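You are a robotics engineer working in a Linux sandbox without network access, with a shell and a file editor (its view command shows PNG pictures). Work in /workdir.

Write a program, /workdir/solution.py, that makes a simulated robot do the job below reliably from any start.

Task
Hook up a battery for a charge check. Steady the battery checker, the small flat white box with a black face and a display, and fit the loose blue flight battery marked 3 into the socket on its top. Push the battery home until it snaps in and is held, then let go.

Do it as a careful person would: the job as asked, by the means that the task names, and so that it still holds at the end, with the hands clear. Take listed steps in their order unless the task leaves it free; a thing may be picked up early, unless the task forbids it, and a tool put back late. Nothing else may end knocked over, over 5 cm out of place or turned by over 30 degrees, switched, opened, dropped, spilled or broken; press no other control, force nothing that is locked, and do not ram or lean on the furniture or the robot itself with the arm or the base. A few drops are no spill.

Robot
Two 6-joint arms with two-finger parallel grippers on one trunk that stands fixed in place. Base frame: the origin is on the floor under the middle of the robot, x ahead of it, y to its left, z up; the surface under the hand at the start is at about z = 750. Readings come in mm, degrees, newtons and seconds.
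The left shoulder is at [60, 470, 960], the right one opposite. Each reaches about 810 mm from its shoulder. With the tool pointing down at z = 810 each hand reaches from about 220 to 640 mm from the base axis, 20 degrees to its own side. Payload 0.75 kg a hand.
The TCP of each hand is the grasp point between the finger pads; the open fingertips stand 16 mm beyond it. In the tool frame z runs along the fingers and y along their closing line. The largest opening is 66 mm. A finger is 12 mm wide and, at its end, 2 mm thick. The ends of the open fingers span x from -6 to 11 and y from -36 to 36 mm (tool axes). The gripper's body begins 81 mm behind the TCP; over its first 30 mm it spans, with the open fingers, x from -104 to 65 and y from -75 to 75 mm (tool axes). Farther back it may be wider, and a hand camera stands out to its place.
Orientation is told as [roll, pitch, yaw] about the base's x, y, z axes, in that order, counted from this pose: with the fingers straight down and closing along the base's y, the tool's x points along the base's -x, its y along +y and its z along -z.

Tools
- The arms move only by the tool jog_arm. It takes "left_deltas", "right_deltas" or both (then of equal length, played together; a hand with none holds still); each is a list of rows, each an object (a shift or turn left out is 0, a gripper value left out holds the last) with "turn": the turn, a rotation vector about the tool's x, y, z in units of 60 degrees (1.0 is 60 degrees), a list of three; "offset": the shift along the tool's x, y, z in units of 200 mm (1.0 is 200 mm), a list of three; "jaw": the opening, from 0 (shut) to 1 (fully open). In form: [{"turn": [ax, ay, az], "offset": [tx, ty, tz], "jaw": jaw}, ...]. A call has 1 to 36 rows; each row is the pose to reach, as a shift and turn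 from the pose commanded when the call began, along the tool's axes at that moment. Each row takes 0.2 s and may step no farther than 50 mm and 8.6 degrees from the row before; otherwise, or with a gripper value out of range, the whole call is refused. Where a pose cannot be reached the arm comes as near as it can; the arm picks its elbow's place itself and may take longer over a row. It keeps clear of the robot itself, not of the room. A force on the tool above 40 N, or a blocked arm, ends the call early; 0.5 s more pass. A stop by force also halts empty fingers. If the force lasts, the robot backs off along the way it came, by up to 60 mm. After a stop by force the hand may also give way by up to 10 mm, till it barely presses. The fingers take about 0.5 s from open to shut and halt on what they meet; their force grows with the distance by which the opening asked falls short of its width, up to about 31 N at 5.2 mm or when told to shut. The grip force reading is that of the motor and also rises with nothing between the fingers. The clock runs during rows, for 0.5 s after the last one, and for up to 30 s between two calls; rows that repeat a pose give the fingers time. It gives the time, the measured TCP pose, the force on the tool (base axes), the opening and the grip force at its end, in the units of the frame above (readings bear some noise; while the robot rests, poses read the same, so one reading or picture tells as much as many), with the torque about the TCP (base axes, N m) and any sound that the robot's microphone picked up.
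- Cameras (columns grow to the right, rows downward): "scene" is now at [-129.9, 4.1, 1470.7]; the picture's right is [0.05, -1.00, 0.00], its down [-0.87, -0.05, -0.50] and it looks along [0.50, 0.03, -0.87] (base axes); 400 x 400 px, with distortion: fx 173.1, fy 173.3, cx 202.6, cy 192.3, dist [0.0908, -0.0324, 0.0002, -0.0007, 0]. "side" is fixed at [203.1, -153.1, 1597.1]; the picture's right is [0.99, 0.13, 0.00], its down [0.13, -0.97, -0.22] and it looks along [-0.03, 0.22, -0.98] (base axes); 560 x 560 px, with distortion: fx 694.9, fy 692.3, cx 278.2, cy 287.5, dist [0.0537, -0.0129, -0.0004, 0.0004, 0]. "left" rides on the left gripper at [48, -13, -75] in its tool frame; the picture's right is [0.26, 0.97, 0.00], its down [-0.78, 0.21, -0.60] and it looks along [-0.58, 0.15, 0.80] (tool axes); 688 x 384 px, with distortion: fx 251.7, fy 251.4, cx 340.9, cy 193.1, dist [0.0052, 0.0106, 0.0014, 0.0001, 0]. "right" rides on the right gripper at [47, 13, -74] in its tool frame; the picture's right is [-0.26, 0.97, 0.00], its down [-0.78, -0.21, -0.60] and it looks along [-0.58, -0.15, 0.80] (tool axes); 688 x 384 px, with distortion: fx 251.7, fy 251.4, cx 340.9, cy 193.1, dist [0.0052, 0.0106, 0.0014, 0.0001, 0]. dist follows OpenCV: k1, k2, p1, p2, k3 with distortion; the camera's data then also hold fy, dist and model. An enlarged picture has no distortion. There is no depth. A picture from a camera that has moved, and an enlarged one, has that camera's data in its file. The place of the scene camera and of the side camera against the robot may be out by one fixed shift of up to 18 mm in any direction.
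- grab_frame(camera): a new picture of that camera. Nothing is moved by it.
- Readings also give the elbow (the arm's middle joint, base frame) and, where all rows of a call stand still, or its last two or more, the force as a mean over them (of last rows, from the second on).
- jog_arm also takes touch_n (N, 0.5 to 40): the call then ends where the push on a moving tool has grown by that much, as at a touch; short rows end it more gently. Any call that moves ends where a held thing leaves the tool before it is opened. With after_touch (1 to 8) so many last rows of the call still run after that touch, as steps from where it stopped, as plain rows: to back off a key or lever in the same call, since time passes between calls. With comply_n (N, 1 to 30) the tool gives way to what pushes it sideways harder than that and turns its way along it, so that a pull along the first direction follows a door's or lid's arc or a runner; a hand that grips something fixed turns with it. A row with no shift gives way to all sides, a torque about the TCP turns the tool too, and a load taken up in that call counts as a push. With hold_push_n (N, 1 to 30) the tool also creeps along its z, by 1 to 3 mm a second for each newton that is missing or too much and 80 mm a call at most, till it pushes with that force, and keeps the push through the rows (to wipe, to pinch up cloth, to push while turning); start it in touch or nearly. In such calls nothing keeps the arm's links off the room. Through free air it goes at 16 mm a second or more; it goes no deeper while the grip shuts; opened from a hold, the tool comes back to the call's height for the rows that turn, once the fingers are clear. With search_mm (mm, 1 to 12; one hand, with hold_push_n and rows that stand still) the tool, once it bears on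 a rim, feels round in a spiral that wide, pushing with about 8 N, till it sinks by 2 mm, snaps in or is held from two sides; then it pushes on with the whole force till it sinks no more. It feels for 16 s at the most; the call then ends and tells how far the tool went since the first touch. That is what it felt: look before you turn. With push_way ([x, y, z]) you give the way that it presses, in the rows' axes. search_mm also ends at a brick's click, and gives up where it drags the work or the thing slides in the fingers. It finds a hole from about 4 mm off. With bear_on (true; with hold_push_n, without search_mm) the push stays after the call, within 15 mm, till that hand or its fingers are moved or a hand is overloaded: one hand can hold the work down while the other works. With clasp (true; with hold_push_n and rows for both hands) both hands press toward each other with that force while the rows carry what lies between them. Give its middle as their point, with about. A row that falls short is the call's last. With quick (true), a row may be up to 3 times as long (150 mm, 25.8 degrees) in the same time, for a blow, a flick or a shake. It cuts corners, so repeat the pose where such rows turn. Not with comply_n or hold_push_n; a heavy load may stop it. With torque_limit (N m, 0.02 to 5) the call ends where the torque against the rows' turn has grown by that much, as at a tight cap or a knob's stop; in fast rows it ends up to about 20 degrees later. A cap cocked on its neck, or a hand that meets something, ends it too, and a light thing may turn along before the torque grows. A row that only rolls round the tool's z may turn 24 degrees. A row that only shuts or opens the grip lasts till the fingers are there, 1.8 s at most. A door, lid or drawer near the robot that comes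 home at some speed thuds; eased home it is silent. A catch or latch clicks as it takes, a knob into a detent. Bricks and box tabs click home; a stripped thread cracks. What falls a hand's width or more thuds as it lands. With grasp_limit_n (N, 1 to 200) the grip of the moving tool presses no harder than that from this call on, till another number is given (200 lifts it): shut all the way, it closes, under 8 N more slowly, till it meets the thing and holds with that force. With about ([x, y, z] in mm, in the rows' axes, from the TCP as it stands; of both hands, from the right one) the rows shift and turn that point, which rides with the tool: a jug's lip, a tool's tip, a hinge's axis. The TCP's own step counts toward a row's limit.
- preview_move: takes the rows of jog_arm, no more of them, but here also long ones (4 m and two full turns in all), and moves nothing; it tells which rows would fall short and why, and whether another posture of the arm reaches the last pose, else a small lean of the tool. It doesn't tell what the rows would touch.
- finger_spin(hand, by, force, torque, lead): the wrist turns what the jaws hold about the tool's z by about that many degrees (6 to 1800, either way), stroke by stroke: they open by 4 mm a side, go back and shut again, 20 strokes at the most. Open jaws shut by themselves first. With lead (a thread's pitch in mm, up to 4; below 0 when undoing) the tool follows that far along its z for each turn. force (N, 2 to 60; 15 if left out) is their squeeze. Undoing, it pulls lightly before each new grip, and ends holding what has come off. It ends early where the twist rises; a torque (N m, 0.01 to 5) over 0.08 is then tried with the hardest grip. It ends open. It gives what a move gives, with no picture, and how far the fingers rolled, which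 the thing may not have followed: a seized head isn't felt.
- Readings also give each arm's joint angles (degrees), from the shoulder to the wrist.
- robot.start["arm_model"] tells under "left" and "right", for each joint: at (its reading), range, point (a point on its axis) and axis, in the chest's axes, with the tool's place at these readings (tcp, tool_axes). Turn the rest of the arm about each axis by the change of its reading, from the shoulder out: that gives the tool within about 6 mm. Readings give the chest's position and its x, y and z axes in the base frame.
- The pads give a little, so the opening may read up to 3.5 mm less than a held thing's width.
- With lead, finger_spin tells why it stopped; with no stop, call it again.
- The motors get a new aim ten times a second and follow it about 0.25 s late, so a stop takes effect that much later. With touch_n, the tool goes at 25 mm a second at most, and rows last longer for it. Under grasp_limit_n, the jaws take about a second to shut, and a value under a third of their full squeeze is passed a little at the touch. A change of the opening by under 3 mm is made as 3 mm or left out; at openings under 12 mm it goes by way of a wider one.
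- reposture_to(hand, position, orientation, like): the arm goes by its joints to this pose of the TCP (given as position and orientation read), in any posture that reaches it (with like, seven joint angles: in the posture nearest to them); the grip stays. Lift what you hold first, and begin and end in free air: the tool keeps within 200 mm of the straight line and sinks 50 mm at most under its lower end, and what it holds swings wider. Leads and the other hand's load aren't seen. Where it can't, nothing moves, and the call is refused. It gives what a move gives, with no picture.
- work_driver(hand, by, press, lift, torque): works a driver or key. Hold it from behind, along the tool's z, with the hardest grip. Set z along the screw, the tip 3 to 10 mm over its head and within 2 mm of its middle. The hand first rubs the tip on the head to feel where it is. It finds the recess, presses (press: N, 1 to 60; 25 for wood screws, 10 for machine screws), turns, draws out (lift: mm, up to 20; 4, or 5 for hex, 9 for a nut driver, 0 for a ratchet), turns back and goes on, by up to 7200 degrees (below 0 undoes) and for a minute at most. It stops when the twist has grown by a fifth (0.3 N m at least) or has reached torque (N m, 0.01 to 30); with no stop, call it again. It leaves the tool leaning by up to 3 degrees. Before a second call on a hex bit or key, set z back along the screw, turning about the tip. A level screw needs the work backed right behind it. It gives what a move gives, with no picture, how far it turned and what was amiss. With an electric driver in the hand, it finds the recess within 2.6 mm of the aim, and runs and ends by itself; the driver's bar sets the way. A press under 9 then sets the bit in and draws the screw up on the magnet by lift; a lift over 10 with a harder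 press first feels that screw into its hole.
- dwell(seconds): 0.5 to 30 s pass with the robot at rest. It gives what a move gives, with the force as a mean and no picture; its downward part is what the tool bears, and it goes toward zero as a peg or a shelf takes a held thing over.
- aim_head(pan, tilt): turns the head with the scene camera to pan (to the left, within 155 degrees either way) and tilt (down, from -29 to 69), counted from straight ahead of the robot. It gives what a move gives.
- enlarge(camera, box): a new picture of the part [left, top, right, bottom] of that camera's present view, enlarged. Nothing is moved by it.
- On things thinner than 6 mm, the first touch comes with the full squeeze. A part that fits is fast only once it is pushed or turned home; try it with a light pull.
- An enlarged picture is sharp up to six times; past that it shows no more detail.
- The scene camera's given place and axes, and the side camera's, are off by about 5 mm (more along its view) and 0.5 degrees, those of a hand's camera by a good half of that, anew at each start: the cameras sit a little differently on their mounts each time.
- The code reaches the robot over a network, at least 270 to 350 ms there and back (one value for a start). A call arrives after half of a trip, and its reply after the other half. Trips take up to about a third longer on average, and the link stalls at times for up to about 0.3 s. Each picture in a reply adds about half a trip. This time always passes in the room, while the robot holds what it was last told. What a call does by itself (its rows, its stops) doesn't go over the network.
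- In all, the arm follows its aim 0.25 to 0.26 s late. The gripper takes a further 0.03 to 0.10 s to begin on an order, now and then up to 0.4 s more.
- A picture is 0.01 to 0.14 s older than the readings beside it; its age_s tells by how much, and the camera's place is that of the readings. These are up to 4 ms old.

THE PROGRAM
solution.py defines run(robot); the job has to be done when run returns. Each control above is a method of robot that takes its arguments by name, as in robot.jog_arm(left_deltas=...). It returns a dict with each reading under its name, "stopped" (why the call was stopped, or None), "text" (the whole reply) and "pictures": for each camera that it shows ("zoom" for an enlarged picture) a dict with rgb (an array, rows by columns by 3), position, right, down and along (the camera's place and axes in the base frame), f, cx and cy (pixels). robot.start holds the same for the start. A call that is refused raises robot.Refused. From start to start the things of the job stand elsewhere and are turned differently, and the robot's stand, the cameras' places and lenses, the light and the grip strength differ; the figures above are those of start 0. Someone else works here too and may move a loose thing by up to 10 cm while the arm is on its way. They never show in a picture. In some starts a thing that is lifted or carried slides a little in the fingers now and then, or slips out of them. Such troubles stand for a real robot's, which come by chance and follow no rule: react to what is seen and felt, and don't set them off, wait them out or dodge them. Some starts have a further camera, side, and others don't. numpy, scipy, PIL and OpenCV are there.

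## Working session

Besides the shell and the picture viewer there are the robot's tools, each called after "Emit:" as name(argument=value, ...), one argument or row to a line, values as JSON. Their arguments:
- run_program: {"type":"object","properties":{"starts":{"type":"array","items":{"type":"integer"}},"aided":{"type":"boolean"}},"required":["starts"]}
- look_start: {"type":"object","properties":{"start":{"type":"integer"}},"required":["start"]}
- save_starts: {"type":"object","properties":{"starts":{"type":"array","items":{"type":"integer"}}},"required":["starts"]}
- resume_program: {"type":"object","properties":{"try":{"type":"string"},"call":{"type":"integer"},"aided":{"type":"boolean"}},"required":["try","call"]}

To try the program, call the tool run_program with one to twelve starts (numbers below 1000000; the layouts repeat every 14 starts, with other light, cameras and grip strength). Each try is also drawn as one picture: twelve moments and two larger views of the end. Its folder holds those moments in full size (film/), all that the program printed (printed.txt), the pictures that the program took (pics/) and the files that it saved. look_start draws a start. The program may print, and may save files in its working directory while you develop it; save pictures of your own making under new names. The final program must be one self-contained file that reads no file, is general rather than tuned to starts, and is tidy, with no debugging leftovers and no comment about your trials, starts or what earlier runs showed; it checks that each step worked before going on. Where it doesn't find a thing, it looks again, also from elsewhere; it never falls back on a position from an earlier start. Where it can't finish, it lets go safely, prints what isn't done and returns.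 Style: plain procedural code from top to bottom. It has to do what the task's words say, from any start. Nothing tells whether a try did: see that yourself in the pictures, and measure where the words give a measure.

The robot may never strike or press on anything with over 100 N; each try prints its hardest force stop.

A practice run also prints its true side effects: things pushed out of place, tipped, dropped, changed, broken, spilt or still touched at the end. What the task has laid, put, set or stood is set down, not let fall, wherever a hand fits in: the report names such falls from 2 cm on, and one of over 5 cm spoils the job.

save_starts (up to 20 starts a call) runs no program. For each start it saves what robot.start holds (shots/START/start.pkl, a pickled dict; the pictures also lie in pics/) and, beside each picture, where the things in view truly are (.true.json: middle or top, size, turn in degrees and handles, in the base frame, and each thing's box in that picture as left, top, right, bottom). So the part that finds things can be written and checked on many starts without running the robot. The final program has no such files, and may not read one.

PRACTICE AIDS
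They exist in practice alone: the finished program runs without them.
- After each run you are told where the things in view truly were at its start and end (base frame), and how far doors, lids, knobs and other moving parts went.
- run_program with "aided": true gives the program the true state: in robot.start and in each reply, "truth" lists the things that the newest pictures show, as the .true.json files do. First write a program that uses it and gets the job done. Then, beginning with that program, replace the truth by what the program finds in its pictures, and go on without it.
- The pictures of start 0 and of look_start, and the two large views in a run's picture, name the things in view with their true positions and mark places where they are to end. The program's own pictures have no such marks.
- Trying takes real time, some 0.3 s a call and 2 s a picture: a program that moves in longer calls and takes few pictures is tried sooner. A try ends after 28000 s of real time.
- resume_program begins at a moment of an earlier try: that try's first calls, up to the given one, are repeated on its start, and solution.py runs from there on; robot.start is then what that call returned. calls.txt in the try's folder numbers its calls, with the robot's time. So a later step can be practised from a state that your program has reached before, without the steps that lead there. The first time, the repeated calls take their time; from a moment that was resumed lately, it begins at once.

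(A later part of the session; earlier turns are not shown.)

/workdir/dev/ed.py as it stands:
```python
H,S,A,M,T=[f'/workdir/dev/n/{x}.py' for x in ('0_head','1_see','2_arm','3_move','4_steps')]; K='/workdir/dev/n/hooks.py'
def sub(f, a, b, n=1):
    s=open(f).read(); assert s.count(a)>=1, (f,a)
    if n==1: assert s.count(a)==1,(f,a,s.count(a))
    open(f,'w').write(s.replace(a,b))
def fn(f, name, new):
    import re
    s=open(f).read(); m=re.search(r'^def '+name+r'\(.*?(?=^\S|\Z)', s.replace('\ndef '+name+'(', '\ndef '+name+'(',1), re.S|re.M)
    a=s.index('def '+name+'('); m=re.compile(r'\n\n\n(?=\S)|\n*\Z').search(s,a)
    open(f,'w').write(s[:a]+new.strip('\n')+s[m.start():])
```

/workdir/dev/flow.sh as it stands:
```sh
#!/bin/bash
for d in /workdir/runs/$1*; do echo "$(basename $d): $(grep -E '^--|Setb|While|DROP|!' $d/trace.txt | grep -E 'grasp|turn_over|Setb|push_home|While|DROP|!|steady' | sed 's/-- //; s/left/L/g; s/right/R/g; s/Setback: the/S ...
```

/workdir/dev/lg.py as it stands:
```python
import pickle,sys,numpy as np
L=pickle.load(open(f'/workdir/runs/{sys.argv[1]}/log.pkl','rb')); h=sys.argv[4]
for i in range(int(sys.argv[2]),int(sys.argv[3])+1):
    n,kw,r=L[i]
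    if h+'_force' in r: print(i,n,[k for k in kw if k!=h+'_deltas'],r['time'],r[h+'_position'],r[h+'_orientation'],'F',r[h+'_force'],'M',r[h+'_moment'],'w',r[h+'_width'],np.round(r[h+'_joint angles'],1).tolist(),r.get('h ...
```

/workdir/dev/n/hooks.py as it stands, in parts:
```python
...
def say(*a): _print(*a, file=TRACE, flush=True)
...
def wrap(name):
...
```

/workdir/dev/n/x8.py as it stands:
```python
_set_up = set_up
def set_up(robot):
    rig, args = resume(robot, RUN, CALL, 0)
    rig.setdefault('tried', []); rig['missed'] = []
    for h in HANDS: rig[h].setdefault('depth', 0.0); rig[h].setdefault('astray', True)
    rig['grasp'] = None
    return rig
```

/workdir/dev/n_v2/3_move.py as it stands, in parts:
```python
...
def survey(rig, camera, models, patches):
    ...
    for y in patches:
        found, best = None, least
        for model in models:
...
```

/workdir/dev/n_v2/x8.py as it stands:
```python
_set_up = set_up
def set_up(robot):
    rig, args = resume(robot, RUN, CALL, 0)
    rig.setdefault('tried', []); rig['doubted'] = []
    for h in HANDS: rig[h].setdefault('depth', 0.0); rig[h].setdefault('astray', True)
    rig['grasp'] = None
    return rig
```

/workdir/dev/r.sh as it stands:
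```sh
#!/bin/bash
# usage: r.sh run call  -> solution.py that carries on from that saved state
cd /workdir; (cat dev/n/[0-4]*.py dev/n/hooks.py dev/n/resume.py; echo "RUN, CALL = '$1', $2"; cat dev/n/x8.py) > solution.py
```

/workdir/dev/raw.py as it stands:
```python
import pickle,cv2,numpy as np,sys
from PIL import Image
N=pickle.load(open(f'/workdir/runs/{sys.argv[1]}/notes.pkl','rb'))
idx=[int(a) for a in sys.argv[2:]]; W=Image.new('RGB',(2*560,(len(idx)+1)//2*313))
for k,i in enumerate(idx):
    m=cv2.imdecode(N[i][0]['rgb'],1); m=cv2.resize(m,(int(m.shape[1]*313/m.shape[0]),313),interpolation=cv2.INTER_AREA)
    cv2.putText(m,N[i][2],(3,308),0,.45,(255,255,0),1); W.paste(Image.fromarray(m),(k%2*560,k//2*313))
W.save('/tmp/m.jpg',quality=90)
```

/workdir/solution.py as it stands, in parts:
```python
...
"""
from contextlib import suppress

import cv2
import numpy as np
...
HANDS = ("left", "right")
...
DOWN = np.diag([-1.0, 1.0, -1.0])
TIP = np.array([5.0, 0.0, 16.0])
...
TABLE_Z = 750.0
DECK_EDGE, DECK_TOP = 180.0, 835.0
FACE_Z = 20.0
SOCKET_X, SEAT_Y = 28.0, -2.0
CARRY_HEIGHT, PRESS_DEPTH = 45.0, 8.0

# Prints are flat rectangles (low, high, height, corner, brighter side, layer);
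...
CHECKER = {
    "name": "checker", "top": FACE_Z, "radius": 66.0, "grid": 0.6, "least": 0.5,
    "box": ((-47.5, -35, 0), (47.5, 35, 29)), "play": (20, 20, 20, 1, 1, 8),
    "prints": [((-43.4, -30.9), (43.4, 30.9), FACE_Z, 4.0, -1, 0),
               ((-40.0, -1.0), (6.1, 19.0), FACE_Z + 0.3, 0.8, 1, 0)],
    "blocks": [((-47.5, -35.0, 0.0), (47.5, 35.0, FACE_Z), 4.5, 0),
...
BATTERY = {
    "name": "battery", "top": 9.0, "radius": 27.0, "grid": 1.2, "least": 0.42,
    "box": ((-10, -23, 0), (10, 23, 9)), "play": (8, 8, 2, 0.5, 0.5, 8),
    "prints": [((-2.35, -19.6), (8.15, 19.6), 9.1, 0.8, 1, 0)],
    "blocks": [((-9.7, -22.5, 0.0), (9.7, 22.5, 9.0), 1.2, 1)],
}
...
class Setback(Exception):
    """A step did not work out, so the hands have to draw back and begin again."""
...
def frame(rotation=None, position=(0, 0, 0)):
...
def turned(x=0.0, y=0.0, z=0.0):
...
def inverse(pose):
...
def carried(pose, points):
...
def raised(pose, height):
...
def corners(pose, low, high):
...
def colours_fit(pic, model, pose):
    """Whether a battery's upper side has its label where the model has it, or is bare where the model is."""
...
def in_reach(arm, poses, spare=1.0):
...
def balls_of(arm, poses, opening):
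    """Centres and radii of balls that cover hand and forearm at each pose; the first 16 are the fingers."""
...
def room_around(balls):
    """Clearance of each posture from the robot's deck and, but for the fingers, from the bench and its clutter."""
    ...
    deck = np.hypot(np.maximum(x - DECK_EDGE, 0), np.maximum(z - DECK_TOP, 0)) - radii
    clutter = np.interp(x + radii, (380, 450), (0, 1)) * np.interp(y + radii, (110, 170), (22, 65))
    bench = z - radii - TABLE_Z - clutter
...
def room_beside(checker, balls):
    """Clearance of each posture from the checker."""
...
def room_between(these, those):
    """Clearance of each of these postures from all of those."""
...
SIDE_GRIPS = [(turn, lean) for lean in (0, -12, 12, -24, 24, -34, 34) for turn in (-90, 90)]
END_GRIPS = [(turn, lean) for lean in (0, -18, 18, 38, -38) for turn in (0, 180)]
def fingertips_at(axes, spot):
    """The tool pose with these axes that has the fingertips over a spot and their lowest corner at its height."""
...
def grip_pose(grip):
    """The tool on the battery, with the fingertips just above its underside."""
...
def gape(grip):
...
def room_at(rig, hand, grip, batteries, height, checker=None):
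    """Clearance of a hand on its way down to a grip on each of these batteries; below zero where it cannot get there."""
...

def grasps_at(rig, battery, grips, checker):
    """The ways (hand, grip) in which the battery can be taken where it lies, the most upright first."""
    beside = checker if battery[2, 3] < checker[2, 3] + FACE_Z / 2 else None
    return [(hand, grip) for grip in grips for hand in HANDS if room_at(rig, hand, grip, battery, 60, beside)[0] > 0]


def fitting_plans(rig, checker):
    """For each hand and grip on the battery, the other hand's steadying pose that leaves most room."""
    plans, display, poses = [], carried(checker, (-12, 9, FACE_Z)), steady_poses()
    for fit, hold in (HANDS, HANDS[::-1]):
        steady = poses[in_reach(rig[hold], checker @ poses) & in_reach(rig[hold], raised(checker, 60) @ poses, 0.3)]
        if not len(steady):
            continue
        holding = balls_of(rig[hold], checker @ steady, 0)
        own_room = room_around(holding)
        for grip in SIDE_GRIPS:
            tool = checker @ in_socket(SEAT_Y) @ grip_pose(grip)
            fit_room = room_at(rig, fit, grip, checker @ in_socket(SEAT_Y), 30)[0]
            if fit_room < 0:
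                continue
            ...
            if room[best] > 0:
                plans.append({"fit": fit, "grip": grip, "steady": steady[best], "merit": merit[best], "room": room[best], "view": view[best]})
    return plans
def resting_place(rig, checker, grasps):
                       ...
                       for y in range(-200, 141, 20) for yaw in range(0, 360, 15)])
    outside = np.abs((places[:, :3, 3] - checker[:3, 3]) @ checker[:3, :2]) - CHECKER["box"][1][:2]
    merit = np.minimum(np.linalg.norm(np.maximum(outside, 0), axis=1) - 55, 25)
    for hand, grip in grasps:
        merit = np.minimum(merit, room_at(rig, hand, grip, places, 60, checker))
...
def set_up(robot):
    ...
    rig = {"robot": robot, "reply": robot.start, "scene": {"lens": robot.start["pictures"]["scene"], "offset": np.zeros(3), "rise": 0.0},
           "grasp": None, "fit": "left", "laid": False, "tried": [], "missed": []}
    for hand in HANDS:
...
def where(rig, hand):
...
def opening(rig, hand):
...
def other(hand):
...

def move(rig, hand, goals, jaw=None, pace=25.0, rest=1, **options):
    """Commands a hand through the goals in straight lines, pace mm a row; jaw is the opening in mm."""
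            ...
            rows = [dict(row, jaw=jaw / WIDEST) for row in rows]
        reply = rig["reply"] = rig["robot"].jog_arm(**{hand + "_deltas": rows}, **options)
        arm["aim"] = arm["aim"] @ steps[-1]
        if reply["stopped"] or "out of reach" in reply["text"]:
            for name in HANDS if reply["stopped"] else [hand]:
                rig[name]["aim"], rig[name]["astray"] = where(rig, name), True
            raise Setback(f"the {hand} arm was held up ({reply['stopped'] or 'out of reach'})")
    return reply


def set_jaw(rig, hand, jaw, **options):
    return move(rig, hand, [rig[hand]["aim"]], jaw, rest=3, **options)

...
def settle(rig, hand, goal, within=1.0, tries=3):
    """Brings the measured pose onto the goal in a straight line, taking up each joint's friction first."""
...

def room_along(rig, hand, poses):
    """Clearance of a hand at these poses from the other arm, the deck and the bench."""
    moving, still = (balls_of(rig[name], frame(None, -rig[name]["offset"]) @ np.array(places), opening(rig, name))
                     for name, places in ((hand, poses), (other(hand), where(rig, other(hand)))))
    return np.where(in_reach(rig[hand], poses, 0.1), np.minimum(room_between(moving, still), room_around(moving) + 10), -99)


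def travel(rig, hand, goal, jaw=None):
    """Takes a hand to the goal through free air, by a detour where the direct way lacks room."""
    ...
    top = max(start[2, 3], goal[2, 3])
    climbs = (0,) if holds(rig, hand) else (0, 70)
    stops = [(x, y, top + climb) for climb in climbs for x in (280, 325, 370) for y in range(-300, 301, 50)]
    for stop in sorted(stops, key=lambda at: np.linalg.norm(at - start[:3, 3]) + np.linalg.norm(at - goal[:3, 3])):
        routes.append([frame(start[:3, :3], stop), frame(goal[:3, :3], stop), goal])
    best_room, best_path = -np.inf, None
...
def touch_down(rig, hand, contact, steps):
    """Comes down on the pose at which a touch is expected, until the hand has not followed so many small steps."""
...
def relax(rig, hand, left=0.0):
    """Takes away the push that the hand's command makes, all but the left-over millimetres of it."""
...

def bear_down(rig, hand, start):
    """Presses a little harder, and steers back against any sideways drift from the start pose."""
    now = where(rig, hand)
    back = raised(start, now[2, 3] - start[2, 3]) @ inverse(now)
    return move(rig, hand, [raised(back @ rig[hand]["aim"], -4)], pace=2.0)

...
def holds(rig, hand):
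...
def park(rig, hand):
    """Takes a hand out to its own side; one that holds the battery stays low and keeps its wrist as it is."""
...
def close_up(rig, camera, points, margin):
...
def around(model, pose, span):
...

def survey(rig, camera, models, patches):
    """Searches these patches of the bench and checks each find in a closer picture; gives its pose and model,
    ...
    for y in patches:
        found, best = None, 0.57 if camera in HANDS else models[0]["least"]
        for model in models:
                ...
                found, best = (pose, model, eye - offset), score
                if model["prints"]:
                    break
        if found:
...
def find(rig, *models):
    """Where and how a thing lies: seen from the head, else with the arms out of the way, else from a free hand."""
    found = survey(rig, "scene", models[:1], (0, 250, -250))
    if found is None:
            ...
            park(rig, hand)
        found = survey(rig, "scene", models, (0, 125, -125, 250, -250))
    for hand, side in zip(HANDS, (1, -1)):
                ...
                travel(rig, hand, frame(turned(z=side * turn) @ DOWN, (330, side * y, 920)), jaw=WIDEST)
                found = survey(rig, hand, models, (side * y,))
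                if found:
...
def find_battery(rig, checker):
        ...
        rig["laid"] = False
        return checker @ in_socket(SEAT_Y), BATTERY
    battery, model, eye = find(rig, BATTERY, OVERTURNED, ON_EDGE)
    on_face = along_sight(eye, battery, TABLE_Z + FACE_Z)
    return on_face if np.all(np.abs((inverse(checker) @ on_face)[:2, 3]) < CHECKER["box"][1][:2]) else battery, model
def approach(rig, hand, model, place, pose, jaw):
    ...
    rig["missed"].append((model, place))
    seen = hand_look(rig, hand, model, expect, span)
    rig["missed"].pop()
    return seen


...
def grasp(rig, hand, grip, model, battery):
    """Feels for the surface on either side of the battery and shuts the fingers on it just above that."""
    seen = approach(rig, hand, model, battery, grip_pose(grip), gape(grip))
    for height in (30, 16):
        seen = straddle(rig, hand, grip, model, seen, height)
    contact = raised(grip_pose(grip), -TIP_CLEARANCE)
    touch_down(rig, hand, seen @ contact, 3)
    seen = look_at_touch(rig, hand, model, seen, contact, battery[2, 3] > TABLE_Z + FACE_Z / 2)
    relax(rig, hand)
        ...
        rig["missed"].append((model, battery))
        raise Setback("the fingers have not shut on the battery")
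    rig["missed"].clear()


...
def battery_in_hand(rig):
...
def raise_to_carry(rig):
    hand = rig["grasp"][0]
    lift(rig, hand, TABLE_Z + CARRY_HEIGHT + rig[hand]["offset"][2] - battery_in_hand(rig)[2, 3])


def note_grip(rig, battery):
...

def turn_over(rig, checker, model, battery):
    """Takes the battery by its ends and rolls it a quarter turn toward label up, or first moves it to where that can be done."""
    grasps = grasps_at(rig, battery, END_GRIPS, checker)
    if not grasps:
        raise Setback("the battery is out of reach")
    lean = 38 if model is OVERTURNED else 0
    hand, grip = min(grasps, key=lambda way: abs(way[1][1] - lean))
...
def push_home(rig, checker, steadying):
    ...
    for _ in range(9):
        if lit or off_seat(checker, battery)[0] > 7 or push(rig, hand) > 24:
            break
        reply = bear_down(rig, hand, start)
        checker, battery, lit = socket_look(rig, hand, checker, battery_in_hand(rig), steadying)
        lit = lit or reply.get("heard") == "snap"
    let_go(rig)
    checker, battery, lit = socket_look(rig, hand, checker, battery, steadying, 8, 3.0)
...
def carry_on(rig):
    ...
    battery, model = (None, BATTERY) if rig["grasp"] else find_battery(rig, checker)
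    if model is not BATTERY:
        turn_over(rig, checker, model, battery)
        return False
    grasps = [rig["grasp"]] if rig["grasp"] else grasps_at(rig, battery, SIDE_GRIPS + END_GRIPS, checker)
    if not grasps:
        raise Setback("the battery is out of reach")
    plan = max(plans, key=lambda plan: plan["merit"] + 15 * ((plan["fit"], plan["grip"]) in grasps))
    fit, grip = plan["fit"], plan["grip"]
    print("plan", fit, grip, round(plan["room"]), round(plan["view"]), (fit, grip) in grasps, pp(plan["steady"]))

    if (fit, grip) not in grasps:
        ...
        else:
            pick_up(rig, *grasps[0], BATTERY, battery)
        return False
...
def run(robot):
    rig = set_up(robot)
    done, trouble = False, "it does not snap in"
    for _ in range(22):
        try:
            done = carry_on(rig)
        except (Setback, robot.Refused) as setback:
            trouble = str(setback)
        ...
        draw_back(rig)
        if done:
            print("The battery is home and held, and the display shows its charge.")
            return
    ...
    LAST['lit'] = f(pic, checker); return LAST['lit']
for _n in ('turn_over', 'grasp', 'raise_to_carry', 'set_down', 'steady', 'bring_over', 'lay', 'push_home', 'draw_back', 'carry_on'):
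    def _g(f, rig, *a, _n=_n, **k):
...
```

```bash
cd /workdir; cp -r dev/n dev/n_v3; cat > /tmp/e.py <<'E'
exec(open('dev/ed.py').read())
# planning
fn(A,'grasps_at','''
def grasps_at(rig, battery, grips, checker):
    """The ways (hand, grip) in which the battery can be taken where it lies, the most upright first.
    Where the fingers have twice failed at its sides or its ends, the other ways are preferred."""
    beside = checker if on_bench(battery) else None
    ways = [(hand, grip) for grip in grips for hand in HANDS if room_at(rig, hand, grip, battery, 60, beside)[0] > 0]
    return [way for way in ways if sum(gape(grip) == gape(way[1]) for grip in rig["fumbled"]) < 2] or ways


def on_bench(battery):
    return battery[2, 3] < TABLE_Z + FACE_Z / 2


def open_bench(checker, points):
    """How far these points lie from the checker, from the robot's deck and from the clutter at the back of the bench."""
    outside = np.abs((points - checker[:3, 3]) @ checker[:3, :2]) - CHECKER["box"][1][:2]
    beside = np.linalg.norm(np.maximum(outside, 0), axis=-1)
    return np.minimum(beside, np.minimum(points[..., 0] - DECK_EDGE, CLUTTER_EDGE - points[..., 0]))
''')
sub(A,'''    outside = np.abs((places[:, :3, 3] - checker[:3, 3]) @ checker[:3, :2]) - CHECKER["box"][1][:2]
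    merit = np.minimum(np.linalg.norm(np.maximum(outside, 0), axis=1) - 55, 25)
''','''    merit = np.minimum(open_bench(checker, places[:, :3, 3]) - 55, 25)
''')
sub(A,'np.interp(x + radii, (380, 450), (0, 1))','np.interp(x + radii, (CLUTTER_EDGE - 70, CLUTTER_EDGE), (0, 1))')
sub(H,'DECK_EDGE, DECK_TOP = 180.0, 835.0','DECK_EDGE, DECK_TOP, CLUTTER_EDGE = 180.0, 835.0, 450.0')
sub(A,', "merit": merit[best], "room": room[best], "view": view[best]})',', "merit": merit[best]})')
# sounds
sub(M,'''        arm["aim"] = arm["aim"] @ steps[-1]
''','''        arm["aim"], rig["heard"] = arm["aim"] @ steps[-1], reply.get("heard") or rig["heard"]
''')
sub(M,'"laid": False, "tried": [], "missed": []}','"laid": False, "heard": None, "tried": [], "missed": [], "fumbled": []}')
sub(T,'''            if lit:
                return checker
''','''            if lit or rig["heard"] == "snap":
                return checker
''')
sub(T,'if lit or off_seat(checker, battery)[0] > 7 or','if lit or rig["heard"] == "snap" or off_seat(checker, battery)[0] > 7 or')
sub(T,'''        reply = bear_down(rig, hand, start)
''','''        bear_down(rig, hand, start)
''')
sub(T,'''        lit = lit or reply.get("heard") == "snap"
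''','')
sub(M,'    return move(rig, hand, [raised(back','    move(rig, hand, [raised(back')
sub(M,'''            raise Setback(f"the {hand} arm was held up ({reply['stopped'] or 'out of reach'})")
    return reply
''','''            raise Setback(f"the {hand} arm was held up ({reply['stopped'] or 'out of reach'})")
''')
sub(M,'''def set_jaw(rig, hand, jaw, **options):
    return move(rig, hand, [rig[hand]["aim"]], jaw, rest=3, **options)''','''def set_jaw(rig, hand, jaw):
    move(rig, hand, [rig[hand]["aim"]], jaw, rest=3)''')
sub(M,'pace=25.0, rest=1, **options):','pace=25.0, rest=1):')
sub(M,'jog_arm(**{hand + "_deltas": rows}, **options)','jog_arm(**{hand + "_deltas": rows})')
sub(T,'''        if done:
''','''        if done and rig["heard"] != "pop":
''')
sub(T,'''    for _ in range(22):
        try:
''','''    for _ in range(22):
        done, rig["heard"] = False, None
        try:
''')
sub(T,'''    done, trouble = False, "it does not snap in"
''','''    trouble = "it does not snap in"
''')
# carry height
sub(T,'''- battery_in_hand(rig)[2, 3])
''','''- battery_in_hand(rig)[2, 3])
    relax(rig, hand)
''')
# which side is up
sub(M,'def survey(rig, camera, models, patches):','def survey(rig, camera, models, patches, least):')
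sub(M,'found, best = None, 0.57 if camera in HANDS else models[0]["least"]','found, best = None, least')
sub(M,'''                if model["prints"]:
''','''                if model["prints"] and score > CLEAR_FIT:
''')
sub(M,'models[:1], (0, 250, -250))','models[:1], (0, 250, -250), CLEAR_FIT)')
sub(M,'(0, 125, -125, 250, -250))','(0, 125, -125, 250, -250), models[0]["least"])')
sub(M,'models, (side * y,))','models, (side * y,), CLEAR_FIT)')
sub(H,'CARRY_HEIGHT, PRESS_DEPTH = 45.0, 8.0','CARRY_HEIGHT, PRESS_DEPTH = 45.0, 8.0\nCLEAR_FIT = 0.57')
sub(T,'''    seen = hand_look(rig, hand, model, expect, span)
''','''    seen = hand_look(rig, hand, model, expect, span)
    if model is not CHECKER and not colours_fit(close_up(rig, hand, around(model, seen, 5), 12), model, seen):
        raise Setback("the battery has another side up than it seemed")
''')
# fumbles
sub(T,'''    seen = approach(rig, hand, model, battery, grip_pose(grip), gape(grip))
''','''    seen = approach(rig, hand, model, battery, grip_pose(grip), gape(grip))
    rig["fumbled"].append(grip)
''')
sub(T,'contact, battery[2, 3] > TABLE_Z + FACE_Z / 2)','contact, not on_bench(battery))')
sub(T,'''        raise Setback("the fingers have not shut on the battery")
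    rig["missed"].clear()
''','''        raise Setback("the fingers have not shut on the battery")
    rig["missed"], rig["fumbled"] = [], []
''')
fn(T,'steady','''
def press_on(rig, hand, model, place, pose):
    """Brings a hand's shut fingertips down on a thing in this pose; gives the thing as the hand last saw it."""
    seen = approach(rig, hand, model, place, pose, 0)
    for height in (30, 16):
        settle(rig, hand, raised(seen @ pose, height), 1.5, 2)
        seen = hand_look(rig, hand, model, seen, 5)
    touch_down(rig, hand, seen @ pose, 4)
    return seen


def hemmed_in(checker, battery):
    return on_bench(battery) and open_bench(checker, corners(battery, *BATTERY["box"])).min() < 25


def slide_clear(rig, checker, model, battery):
    """Slides the battery under the fingertips away from what keeps the fingers from getting round it."""
    rig["fumbled"] = []
    shifts = [frame(None, turned(z=way) @ (45, 0, 0)) for way in range(0, 360, 15)]
    outline_points = corners(battery, *BATTERY["box"])
    shifts.sort(key=lambda shift: -open_bench(checker, np.linspace(outline_points, carried(shift, outline_points), 4)).min(1).sum())
    for shift in shifts[:5]:
        for lean in (0, -15, 15, -30, 30):
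            for turn in (-90, 90, 0, 180):
                pose = fingertips_at(turned(y=lean, z=turn) @ DOWN, (0, 0, model["top"]))
                poses = [raised(battery @ pose, 60), battery @ pose, shift @ battery @ pose]
                for hand in HANDS:
                    balls = balls_of(rig[hand], poses, 0)
                    if in_reach(rig[hand], poses).all() and min(*room_around(balls), *room_beside(checker, balls)) > 0:
                        park(rig, other(hand))
                        press_on(rig, hand, model, battery, pose)
                        move(rig, hand, [shift @ rig[hand]["aim"]], pace=4.0)
                        return
    raise Setback("the battery is out of reach")


def steady(rig, hand, checker, pose):
    """Presses a hand's shut fingertips on the checker's face and leaves them there; gives their pose on it."""
    rig["tried"].append((hand, pose))
    seen = look_at_touch(rig, hand, CHECKER, press_on(rig, hand, CHECKER, checker, pose), pose)
    rig[hand]["offset"] = seen[:3, 3] - checker[:3, 3]
    steadying = inverse(seen) @ where(rig, hand)
    x, y, _ = carried(steadying, TIP)
    if not (-46 < x < 12 and abs(y) < 34):
        raise Setback("the fingertips have missed the checker's face")
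    return steadying
''')
sub(T,'''def turn_over(rig, checker, model, battery):''','''def turn_over(rig, model, battery, grasps):''')
sub(T,'''    grasps = grasps_at(rig, battery, END_GRIPS, checker)
    if not grasps:
        raise Setback("the battery is out of reach")
    lean = 38''','''    lean = 38''')
sub(T,'''    if model is not BATTERY:
        turn_over(rig, checker, model, battery)
        return False
    grasps = [rig["grasp"]] if rig["grasp"] else grasps_at(rig, battery, SIDE_GRIPS + END_GRIPS, checker)
    if not grasps:
        raise Setback("the battery is out of reach")
''','''    grips = SIDE_GRIPS + END_GRIPS if model is BATTERY else END_GRIPS
    grasps = [rig["grasp"]] if rig["grasp"] else grasps_at(rig, battery, grips, checker)
    if not grasps or (rig["fumbled"] and not rig["grasp"] and hemmed_in(checker, battery)):
        slide_clear(rig, checker, model, battery)
        return False
    if model is not BATTERY:
        turn_over(rig, model, battery, grasps)
        return False
''')
sub(T,'''    print("plan", fit, grip, round(plan["room"]), round(plan["view"]), (fit, grip) in grasps, pp(plan["steady"]))
''','')
sub(T,'pick_up(rig, *grasps[0], BATTERY, battery)','pick_up(rig, *min(grasps, key=lambda way: abs(way[1][1]) + 20 * (way[0] != fit)), BATTERY, battery)')
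sub(K,"for _n in ('turn_over',","for _n in ('slide_clear', 'turn_over',")
sub('dev/n/x8.py',"rig['missed'] = []","rig['missed'] = []; rig['fumbled'] = []; rig['heard'] = None")
E
python3 /tmp/e.py; sed -i 's/grasp|turn_over/grasp|slide_clear|turn_over/' dev/flow.sh; dev/r.sh 032_start61 91; python3 -m py_compile solution.py
```

```text
(no output)
```

Emit:
resume_program(
  try="032_start61",
  call=91,
)

```text
start 61: the program ran to its end; ended at 860 s after 381 calls; force stops 0; side effects: checker was pushed out of place; picture: runs/033_start61/film.png
truly, at the start (base frame, mm): battery checker middle [277.0, -29.0, 764.0], turned -74.0 degrees; white remote elevator stick middle [515.0, 180.0, 803.0], turned to 0.0 degrees (shut 0.0, open 22.0); white remote right steering trim button middle [496.0, 180.0, 786.0], slid to -0.0 (shut 0.0, open 1.0); white remote flight mode switch middle [490.0, 226.0, 787.0], slid to 4.0 (shut 0.0, open 8.0); white remote throttle stick middle [502.0, 269.0, 802.0], turned to -0.0 degrees (shut 0.0, open 32.0); white remote aileron gimbal middle [515.0, 180.0, 786.0], turned to 0.0 degrees (shut -22.0, open 22.0); white remote power button middle [508.0, 226.0, 786.0], slid to -0.0 (shut 0.0, open 1.0); white remote light button middle [499.0, 249.0, 786.0], slid to -0.0 (shut 0.0, open 1.0); remote control middle [488.0, 224.0, 768.0], turned -85.0 degrees; white remote rudder gimbal middle [508.0, 270.0, 786.0], turned to 0.0 degrees (shut -22.0, open 22.0); number 3 flight battery middle [300.0, 50.0, 754.0], turned -90.0 degrees; bench scale tare button middle [474.0, -205.0, 769.0], slid to -0.0 (shut 0.0, open 2.0); bench scale middle [560.0, -150.0, 759.0], turned -90.0 degrees; starboard sport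 plane propeller middle [717.0, 128.0, 796.0], turned to -0.0 degrees (shut 0.0, open 360.0); balsa sheet middle [540.0, -380.0, 753.0], turned -96.0 degrees; port sport plane propeller middle [711.0, 0.0, 796.0], turned to -0.0 degrees (shut 0.0, open 360.0)
truly, at the end (base frame, mm): battery checker middle [332.0, 98.0, 764.0], turned -64.0 degrees; white remote throttle stick middle [502.0, 269.0, 802.0], turned to -0.0 degrees (shut 0.0, open 32.0); white remote flight mode switch middle [490.0, 226.0, 787.0], slid to 4.0 (shut 0.0, open 8.0); white remote light button middle [499.0, 249.0, 786.0], slid to -0.0 (shut 0.0, open 1.0); white remote rudder gimbal middle [508.0, 270.0, 786.0], turned to 0.0 degrees (shut -22.0, open 22.0); bench scale tare button middle [474.0, -205.0, 769.0], slid to -0.0 (shut 0.0, open 2.0); remote control middle [488.0, 224.0, 768.0], turned -85.0 degrees; white remote power button middle [508.0, 226.0, 786.0], slid to -0.0 (shut 0.0, open 1.0); white remote right steering trim button middle [496.0, 180.0, 786.0], slid to -0.0 (shut 0.0, open 1.0); white remote elevator stick middle [515.0, 180.0, 803.0], turned to 0.0 degrees (shut 0.0, open 22.0); white remote aileron gimbal middle [515.0, 180.0, 786.0], turned to 0.0 degrees (shut -22.0, open 22.0); number 3 flight battery middle [342.0, 72.0, 775.0], turned -64.0 degrees; balsa sheet middle [540.0, -380.0, 753.0], turned -96.0 degrees; bench scale middle [560.0, -150.0, 759.0], turned -90.0 degrees; plywood doubler middle [475.0, -580.0, 751.0], turned -79.0 degrees; instruction leaflet middle [558.0, 544.0, 750.0], its own corners [[458.0, 614.0, 750.0], [458.0, 474.0, 750.0], [658.0, 475.0, 750.0], [658.0, 615.0, 750.0]], 100% lying open
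truly, parts that move: white remote elevator stick turns from 0 (shut) to 22 (open) degrees: 0 at the start, 0 to 0 on the way, 0 at the end; white remote right steering trim button slides from 0 (shut) to 1 (open) mm: -0 at the start, -0 to -0 on the way, -0 at the end; white remote flight mode switch slides from 0 (shut) to 8 (open) mm: 4 at the start, 4 to 4 on the way, 4 at the end; white remote throttle stick turns from 0 (shut) to 32 (open) degrees: -0 at the start, -0 to -0 on the way, -0 at the end; white remote aileron gimbal turns from -22 (shut) to 22 (open) degrees: 0 at the start, 0 to 0 on the way, 0 at the end; white remote power button slides from 0 (shut) to 1 (open) mm: -0 at the start, -0 to -0 on the way, -0 at the end; white remote light button slides from 0 (shut) to 1 (open) mm: -0 at the start, -0 to -0 on the way, -0 at the end; white remote rudder gimbal turns from -22 (shut) to 22 (open) degrees: 0 at the start, 0 to 0 on the way, 0 at the end
Setback: the right hand has come to rest on something else
Setback: the fingers have not shut on the battery
The battery is home and held, and the display shows its charge.
cpu 94
```

```bash
cd /workdir; dev/flow.sh 033; grep -E "^--|scene C|Setb|touch" runs/033_start61/trace.txt | cut -c1-150 | awk '!/raise_to|carry_on/' | head -70
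```

```text
033_start61: turn_over c12|grasp c12 R (0, 18)|SB R hand has come to rest on something else|slide_clear c46|turn_over c82|grasp c82 R (0, 18)|turn_over c139|grasp c139 L (0, 38)|grasp c199 R (0, -18)|SB fingers have not shut on the battery|grasp c231 R (0, -18)|grasp c298 R (-90, 12)|steady c328 L|push_home c358| ! 364 ['heard: snap']|
0 c1 t166 scene C0.87 [285.7 -27.6 747.3] [  0.7  -0.3 -73.4]
1 c2 t166 scene C0.75 [284.7 -27.6 748.5] [  0.4  -0.2 -73.4]
-- turn_over c12
-- grasp c12 right (0, 18)
touch right [13.5 13.4 13.3 13.4] Fz [14 17 18 19]
Setback: the right hand has come to rest on something else
-- draw_back c28
17 c36 t228 scene C0.87 [285.7 -27.6 748.8] [  0.6  -0.3 -73.3]
18 c37 t228 scene C0.75 [284.7 -27.6 750. ] [  0.5  -0.2 -73.4]
-- slide_clear c46
touch right [ 8.4  5.9  1.9  0.2 -1.8 -5.1 -5.4 -5.6 -5.6 -5.7] Fz [ 5  5  5  5  5  7  9 13 15 17]
-- draw_back c66
31 c73 t294 scene C0.86 [285.8 -27.6 748.7] [  0.6  -0.3 -73.3]
32 c74 t294 scene C0.75 [284.7 -27.7 750. ] [  0.5  -0.3 -73.4]
-- turn_over c82
-- grasp c82 right (0, 18)
touch right [ 8.8  5.5  3.7  0.8 -1.9 -3.2 -3.4 -3.5] Fz [ 5  4  5  4  5  9 11 15]
-- set_down c111 ('right', (0, 18)) ('right', (0, 38))
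touch right [ 7.4  4.9  2.4 -0.2 -2.1 -2.4 -2.6] Fz [ 6  6  6  6  7 10 13]
-- draw_back c127
47 c130 t397 scene C0.87 [285.8 -27.6 748.7] [  0.7  -0.3 -73.3]
48 c131 t397 scene C0.75 [284.7 -27.6 750. ] [  0.5  -0.2 -73.4]
-- turn_over c139
-- grasp c139 left (0, 38)
touch left [14.  10.8  9.   7.   3.4  3.4  3.2  3.1] Fz [ 4  5  6  5  7 10 11 15]
-- set_down c179 ('left', (0, -47)) ('left', (0, 0))
touch left [19.  18.9 18.7 18.9] Fz [19 21 24 26]
-- draw_back c193
66 c196 t524 scene C0.84 [343.2  98.5 748.8] [  0.6  -0.4 -61.4]
67 c197 t524 scene C0.73 [342.4  98.5 749.6] [  0.4  -0.1 -61.3]
-- grasp c199 right (0, -18)
touch right [7.9 5.4 5.2 5.1 5. ] Fz [ 5  6  7 10 10]
Setback: the fingers have not shut on the battery
-- draw_back c221
76 c228 t581 scene C0.92 [341.5  99.7 744.4] [  0.6  -0.5 -64.7]
77 c229 t581 scene C0.75 [336.9  99.1 750.3] [  0.4  -0.3 -64.8]
-- grasp c231 right (0, -18)
touch right [ 7.2  5.1  2.7  0.1 -3.4 -5.4 -6.  -6.  -6.1] Fz [ 6  6  5  4  6  5  6  9 10]
-- draw_back c261
86 c268 t653 scene C0.92 [339.  100.4 748.6] [  0.5  -0.5 -65.1]
87 c269 t653 scene C0.78 [337.8 100.1 750. ] [  0.4  -0.3 -65. ]
-- set_down c270 ('right', (0, -18)) ('right', (-90, 12))
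touch right [ 10.3   7.6   4.2   1.9  -0.6  -2.9  -5.1  -8.7 -10.7 -12.7 -12.9 -14.1 -14.3] Fz [ 5  5  6  5  4  5  6  6  5  6 10 10 13]
-- draw_back c292
89 c295 t700 scene C0.92 [339.1 100.4 748.5] [  0.5  -0.5 -65.1]
90 c296 t700 scene C0.78 [337.7 100.1 750. ] [  0.4  -0.3 -65. ]
-- grasp c298 right (-90, 12)
touch right [ 7.5  4.6  2.3 -0.4 -3.2 -5.9 -8.3 -8.4 -8.5 -8.5] Fz [ 5  5  5  4  4  5  5  9 12 14]
-- steady c328 left
touch left [ 8.1  6.1  2.8  0.5 -0.7 -0.7 -0.8 -1. ] Fz [ 7  7  8  8  9 11 13 15]
-- bring_over c344
-- lay c347
-- push_home c358
-- draw_back c371
```

```bash
cd /workdir; sed -n '/-- grasp c139/,/-- grasp c199/p' runs/033_start61/trace.txt | cut -c1-170; python3 dev/lg.py 033_start61 174 195 left | cut -c1-190; python3 dev/raw.py 033_start61 58 64 65 66 69 70
```

```text
-- grasp c139 left (0, 38)
57 c141 t423 left B0.81 [ 346.1 -137.9  747.2] [ 0.7 -0.4 79.5] tip [15.2 -0.3 57.3]
58 c145 t428 left B0.82 [ 347.6 -137.7  748.7] [ 0.9  0.2 79.5] tip [ 1.6  4.4 23. ]
59 c148 t433 left B0.83 [ 346.7 -137.4  749.2] [ 1.6  0.4 79.2] tip [ 0.4  0.4 34.5]
60 c151 t438 left B0.86 [ 347.4 -136.5  752.7] [ 1.5 -0.3 79.5] tip [ 0.2  1.4 15.8]
61 c154 t444 left B0.82 [ 347.6 -137.5  748.7] [ 1.  -0.2 79.4] tip [ 1.   0.8 24.7]
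62 c157 t449 left B0.90 [ 346.8 -138.5  751.6] [ 3.5 14.8 79.8] tip [-3.7  0.4 17.2]
63 c160 t454 left B0.82 [ 346.6 -137.2  750.7] [ 0.2  1.3 79.8] tip [-1.2  0.1 20.3]
touch left [14.  10.8  9.   7.   3.4  3.4  3.2  3.1] Fz [ 4  5  6  5  7 10 11 15]
64 c169 t466 left B0.91 [ 347.7 -137.3  753.1] [ 0.3  0.7 79.9] tip [-2.3 -0.4  4.6]
depth left -2.6
65 c173 t472 left B0.85 [ 348.1 -137.   753.8] [ 0.2  0.1 80. ] tip [-0.4  1.5  5.4]
-- raise_to_carry c175
-- set_down c179 ('left', (0, -47)) ('left', (0, 0))
touch left [19.  18.9 18.7 18.9] Fz [19 21 24 26]
letgo [ 0.5 -1.2 -0.3] [-0.6  0.5 -6.3] [0.3 0.2 8.1] [ 0.8  0.1 31.4] [-0.6  1.7 25.9]
-- draw_back c193
-- carry_on c195
66 c196 t524 scene C0.84 [343.2  98.5 748.8] [  0.6  -0.4 -61.4]
67 c197 t524 scene C0.73 [342.4  98.5 749.6] [  0.4  -0.1 -61.3]
68 c198 t524 scene B0.65 [363.4  79.7 750.1] [ 0.   0.  90.6]
69 c199 t524 scene B0.68 [363.1  79.9 750.1] [ 0. -0. 90.]
-- grasp c199 right (0, -18)
174 jog_arm [] 474.7 [348.9, -122.5, 766.8] [0.7, 38.3, 80.1] F [0.1, 1.5, 5.1] M [0.02, -0.09, -0.01] w 65.8 [56.4, 61.9, 0.0, 52.8, 39.5, 43.2, 112.1] 
175 jog_arm [] 476.5 [348.3, -122.5, 766.2] [0.9, 38.4, 80.0] F [1.3, -2.3, 5.0] M [-0.06, -0.31, 0.07] w 45.0 [56.4, 62.0, 0.0, 52.8, 39.9, 43.3, 111.7] 
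176 jog_arm [] 479.1 [346.3, -119.2, 767.2] [1.7, 37.4, 80.4] F [11.6, -16.7, -9.5] M [-0.21, -0.13, 0.24] w 45.0 [56.4, 61.6, 0.0, 53.0, 38.6, 44.4, 113.0] 
177 jog_arm [] 481.4 [347.9, -122.6, 777.8] [0.9, 38.4, 79.7] F [13.5, -20.8, -8.3] M [0.18, 0.27, -0.2] w 45.0 [56.4, 60.7, 0.0, 53.0, 39.3, 44.3, 112.4] 
178 jog_arm [] 484.0 [347.5, -122.7, 813.0] [0.7, 38.5, 79.6] F [14.8, -22.4, -7.8] M [-0.27, -0.13, 0.22] w 45.0 [56.4, 56.9, 0.0, 53.5, 37.3, 46.8, 115.1] 
179 jog_arm [] 486.3 [346.0, -119.7, 806.0] [1.5, 37.8, 80.3] F [-9.2, 13.2, 3.4] M [-0.19, -0.17, 0.18] w 45.0 [56.4, 57.2, 0.0, 54.1, 37.2, 46.7, 115.4] 
180 jog_arm [] 492.1 [340.5, -4.7, 798.4] [-45.4, -24.6, -22.0] F [8.4, -11.4, -8.3] M [-0.06, 0.17, -0.3] w 45.0 [48.9, 38.8, 0.0, 101.5, 94.4, 30.4, -66.8] 
181 jog_arm [] 494.5 [335.1, 86.8, 802.4] [-1.5, -45.3, -74.3] F [8.8, -9.2, -9.5] M [-0.25, 0.09, -0.25] w 45.0 [45.4, 27.1, 0.0, 121.8, 113.4, 23.5, -136.8] 
182 jog_arm [] 496.7 [340.8, 85.9, 803.0] [0.5, -47.2, -75.0] F [1.2, -3.3, 6.1] M [0.35, -0.08, 0.03] w 45.0 [45.2, 27.6, 0.0, 122.3, 120.9, 24.5, -144.6] 
183 jog_arm [] 498.8 [340.7, 85.0, 802.2] [-0.2, -47.4, -74.6] F [-8.0, 6.5, 8.9] M [0.34, -0.11, 0.23] w 45.0 [45.1, 28.0, 0.0, 122.0, 120.4, 25.1, -144.0] 
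184 jog_arm [] 501.0 [343.4, 80.9, 801.2] [1.5, -48.7, -76.5] F [-7.7, 9.9, 18.9] M [0.25, -0.27, 0.11] w 45.0 [45.1, 28.8, 0.0, 121.5, 123.3, 26.2, -148.0] 
185 jog_arm [] 502.2 [344.2, 79.7, 801.1] [1.7, -48.9, -76.7] F [-8.0, 9.6, 20.7] M [0.29, -0.29, 0.11] w 45.0 [45.2, 29.1, 0.0, 121.4, 123.9, 26.4, -148.6] 
186 jog_arm [] 503.5 [344.9, 78.9, 800.9] [1.7, -49.2, -76.6] F [-8.6, 10.7, 23.6] M [0.32, -0.26, 0.15] w 45.0 [45.2, 29.2, 0.0, 121.3, 124.5, 26.6, -149.1] 
187 jog_arm [] 504.7 [345.6, 77.9, 801.1] [1.7, -49.6, -76.5] F [-9.3, 11.8, 25.5] M [0.3, -0.21, 0.09] w 45.0 [45.2, 29.5, 0.0, 121.2, 125.3, 26.9, -149.8] 
188 jog_arm [] 506.4 [346.1, 76.7, 800.8] [1.8, -50.1, -76.6] F [-4.4, 4.3, 12.2] M [0.27, -0.05, 0.04] w 45.0 [45.2, 29.7, 0.0, 121.1, 126.2, 27.5, -150.7] 
189 jog_arm [] 508.3 [345.0, 78.4, 794.8] [1.6, -49.4, -76.5] F [0.1, 3.1, 5.0] M [-0.26, 0.01, -0.22] w 66.0 [45.2, 30.4, 0.0, 121.1, 126.2, 27.3, -151.0] 
190 jog_arm [] 510.8 [345.9, 78.1, 809.2] [2.1, -49.5, -76.9] F [6.1, -5.4, -10.5] M [-0.34, 0.02, -0.12] w 66.0 [45.2, 28.0, 0.0, 121.3, 123.0, 26.1, -147.5] 
191 jog_arm [] 513.3 [346.4, 78.0, 832.5] [2.1, -49.6, -77.0] F [7.5, -7.8, -11.3] M [-0.33, 0.09, -0.12] w 66.0 [45.1, 24.1, 0.0, 121.4, 116.3, 24.3, -140.1] 
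192 jog_arm [] 515.5 [345.0, 79.6, 827.0] [1.1, -49.1, -75.6] F [2.1, -1.1, 5.1] M [-0.02, 0.02, -0.14] w 66.0 [45.2, 24.7, 0.0, 121.6, 116.9, 24.2, -140.0] 
193 jog_arm [] 521.2 [326.7, 281.4, 916.5] [1.1, 1.7, -0.2] F [1.3, -2.6, -8.6] M [-0.32, -0.2, 0.05] w 66.0 [35.2, 1.8, 0.0, 116.3, 0.1, 63.9, 34.9] 
194 jog_arm ['right_deltas'] 522.4 [327.0, 281.4, 917.0] [1.0, 1.6, -0.1] F [2.8, -3.1, -8.1] M [-0.29, -0.22, 0.01] w 66.0 [35.2, 1.8, 0.0, 116.3, 0.1, 63.9, 34.9] 
195 jog_arm [] 523.8 [326.3, 282.3, 917.4] [1.2, 1.8, -0.1] F [-5.2, 3.4, 0.6] M [-0.23, -0.35, -0.04] w 66.0 [35.1, 1.8, 0.0, 116.2, 0.1, 64.2, 34.9] 
```

View /tmp/m.jpg

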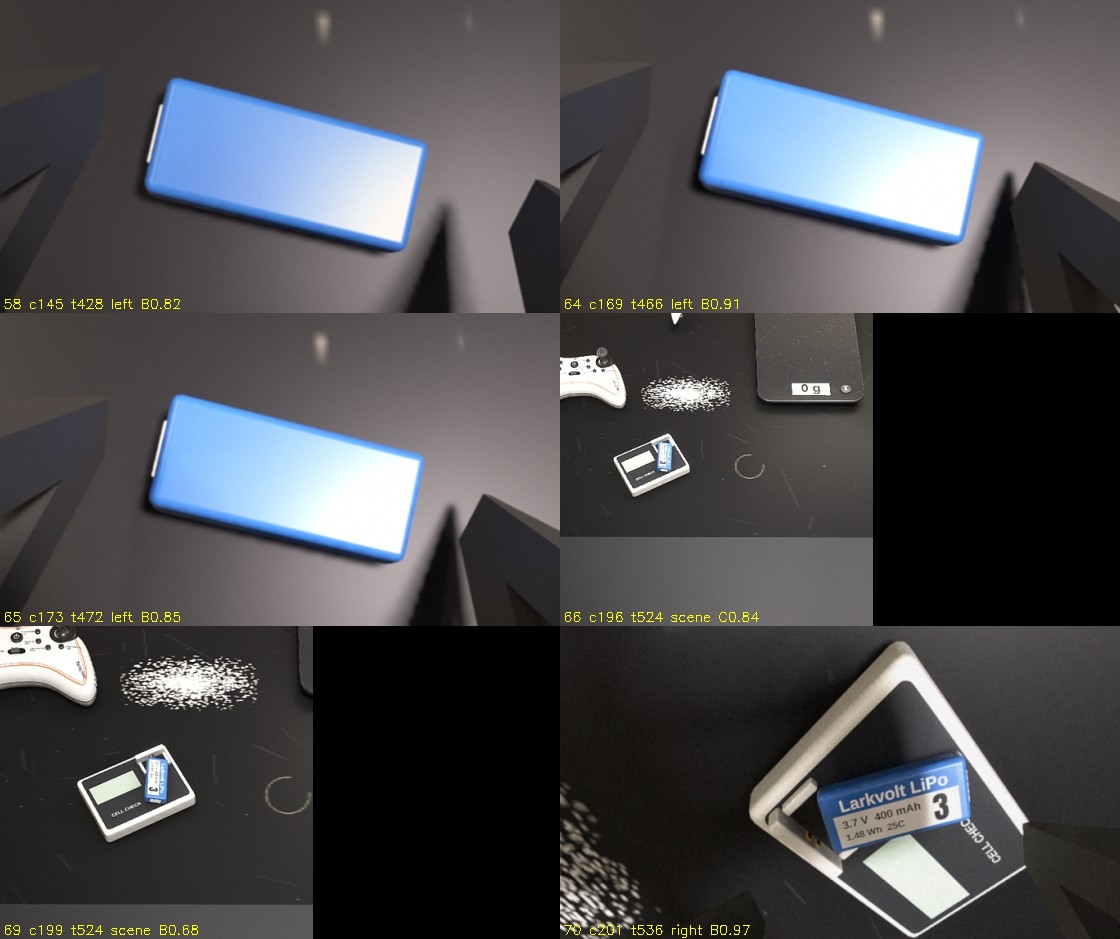

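```bash
cd /workdir; cat > /tmp/e.py <<'E'
exec(open('dev/ed.py').read())
fn(M,'room_along','''
def room_along(rig, hand, poses):
    """Clearance of a hand at these poses from the other arm, the deck, the bench and the checker."""
    moving, still = (balls_of(rig[name], frame(None, -rig[name]["offset"]) @ np.array(places), opening(rig, name))
                     for name, places in ((hand, poses), (other(hand), where(rig, other(hand)))))
    room = np.min([room_between(moving, still), room_around(moving) + 10, 3 * room_beside(rig["checker"], moving)], 0)
    return np.where(in_reach(rig[hand], poses, 0.1), room, -99)
''')
sub(M,'climbs = (0,) if holds(rig, hand) else (0, 70)','climbs = (0, 25) if holds(rig, hand) else (0, 70)')
sub(M,'''    for stop in sorted(stops, key=lambda at: np.linalg.norm(at - start[:3, 3]) + np.linalg.norm(at - goal[:3, 3])):
''','''    stops.sort(key=lambda at: np.linalg.norm(at - start[:3, 3]) + np.linalg.norm(at - goal[:3, 3]) + 4 * at[2])
    for stop in stops:
''')
sub(M,'"grasp": None, "fit": "left",','"checker": np.eye(4), "grasp": None, "fit": "left",')
sub(A,'''def fitting_plans(rig, checker):''','''def sliding_plan(rig, checker, model, battery):
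    """A hand, its pose with shut fingertips on top of the battery, and a shift of both toward open bench."""
    outermost = corners(battery, *BATTERY["box"])
    shifts = [frame(None, turned(z=way) @ (45, 0, 0)) for way in range(0, 360, 15)]
    shifts.sort(key=lambda shift: -open_bench(checker, np.linspace(outermost, carried(shift, outermost), 4)).min(1).sum())
    for shift, (turn, lean), hand in product(shifts[:5], SIDE_GRIPS + END_GRIPS, HANDS):
        pose = fingertips_at(turned(y=lean, z=turn) @ DOWN, (0, 0, model["top"]))
        path = [raised(battery @ pose, 60), battery @ pose, shift @ battery @ pose]
        balls = balls_of(rig[hand], path, 0)
        if in_reach(rig[hand], path).all() and min(*room_around(balls), *room_beside(checker, balls)) > 0:
            return hand, pose, shift
    raise Setback("the battery is out of reach")


def fitting_plans(rig, checker):''')
sub(H,'from contextlib import suppress\n','from contextlib import suppress\nfrom itertools import product\n')
fn(T,'slide_clear','''
def slide_clear(rig, checker, model, battery):
    """Slides the battery under the fingertips away from what keeps the fingers from getting round it."""
    rig["fumbled"] = []
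    hand, pose, shift = sliding_plan(rig, checker, model, battery)
    park(rig, other(hand))
    press_on(rig, hand, model, battery, pose)
    move(rig, hand, [shift @ rig[hand]["aim"]], pace=4.0)
''')
sub('dev/n/x8.py',"    rig['grasp'] = None","    rig['grasp'] = None\n    if rig.get('checker') is None: rig['checker'] = np.eye(4)")
E
python3 /tmp/e.py; cat >> dev/n/hooks.py <<'E'
@wrap('travel')
def _(f, rig, hand, goal, jaw=None):
    n = len(rig['robot'].L)
    try: return f(rig, hand, goal, jaw)
    finally:
        rows = sum(len(kw[hand + '_deltas']) for _, kw, _ in rig['robot'].L[n:])
        if rows > 30: say('long travel', hand, rows)
E
dev/r.sh 032_start61 91; python3 -m py_compile solution.py
```

```text
(no output)
```

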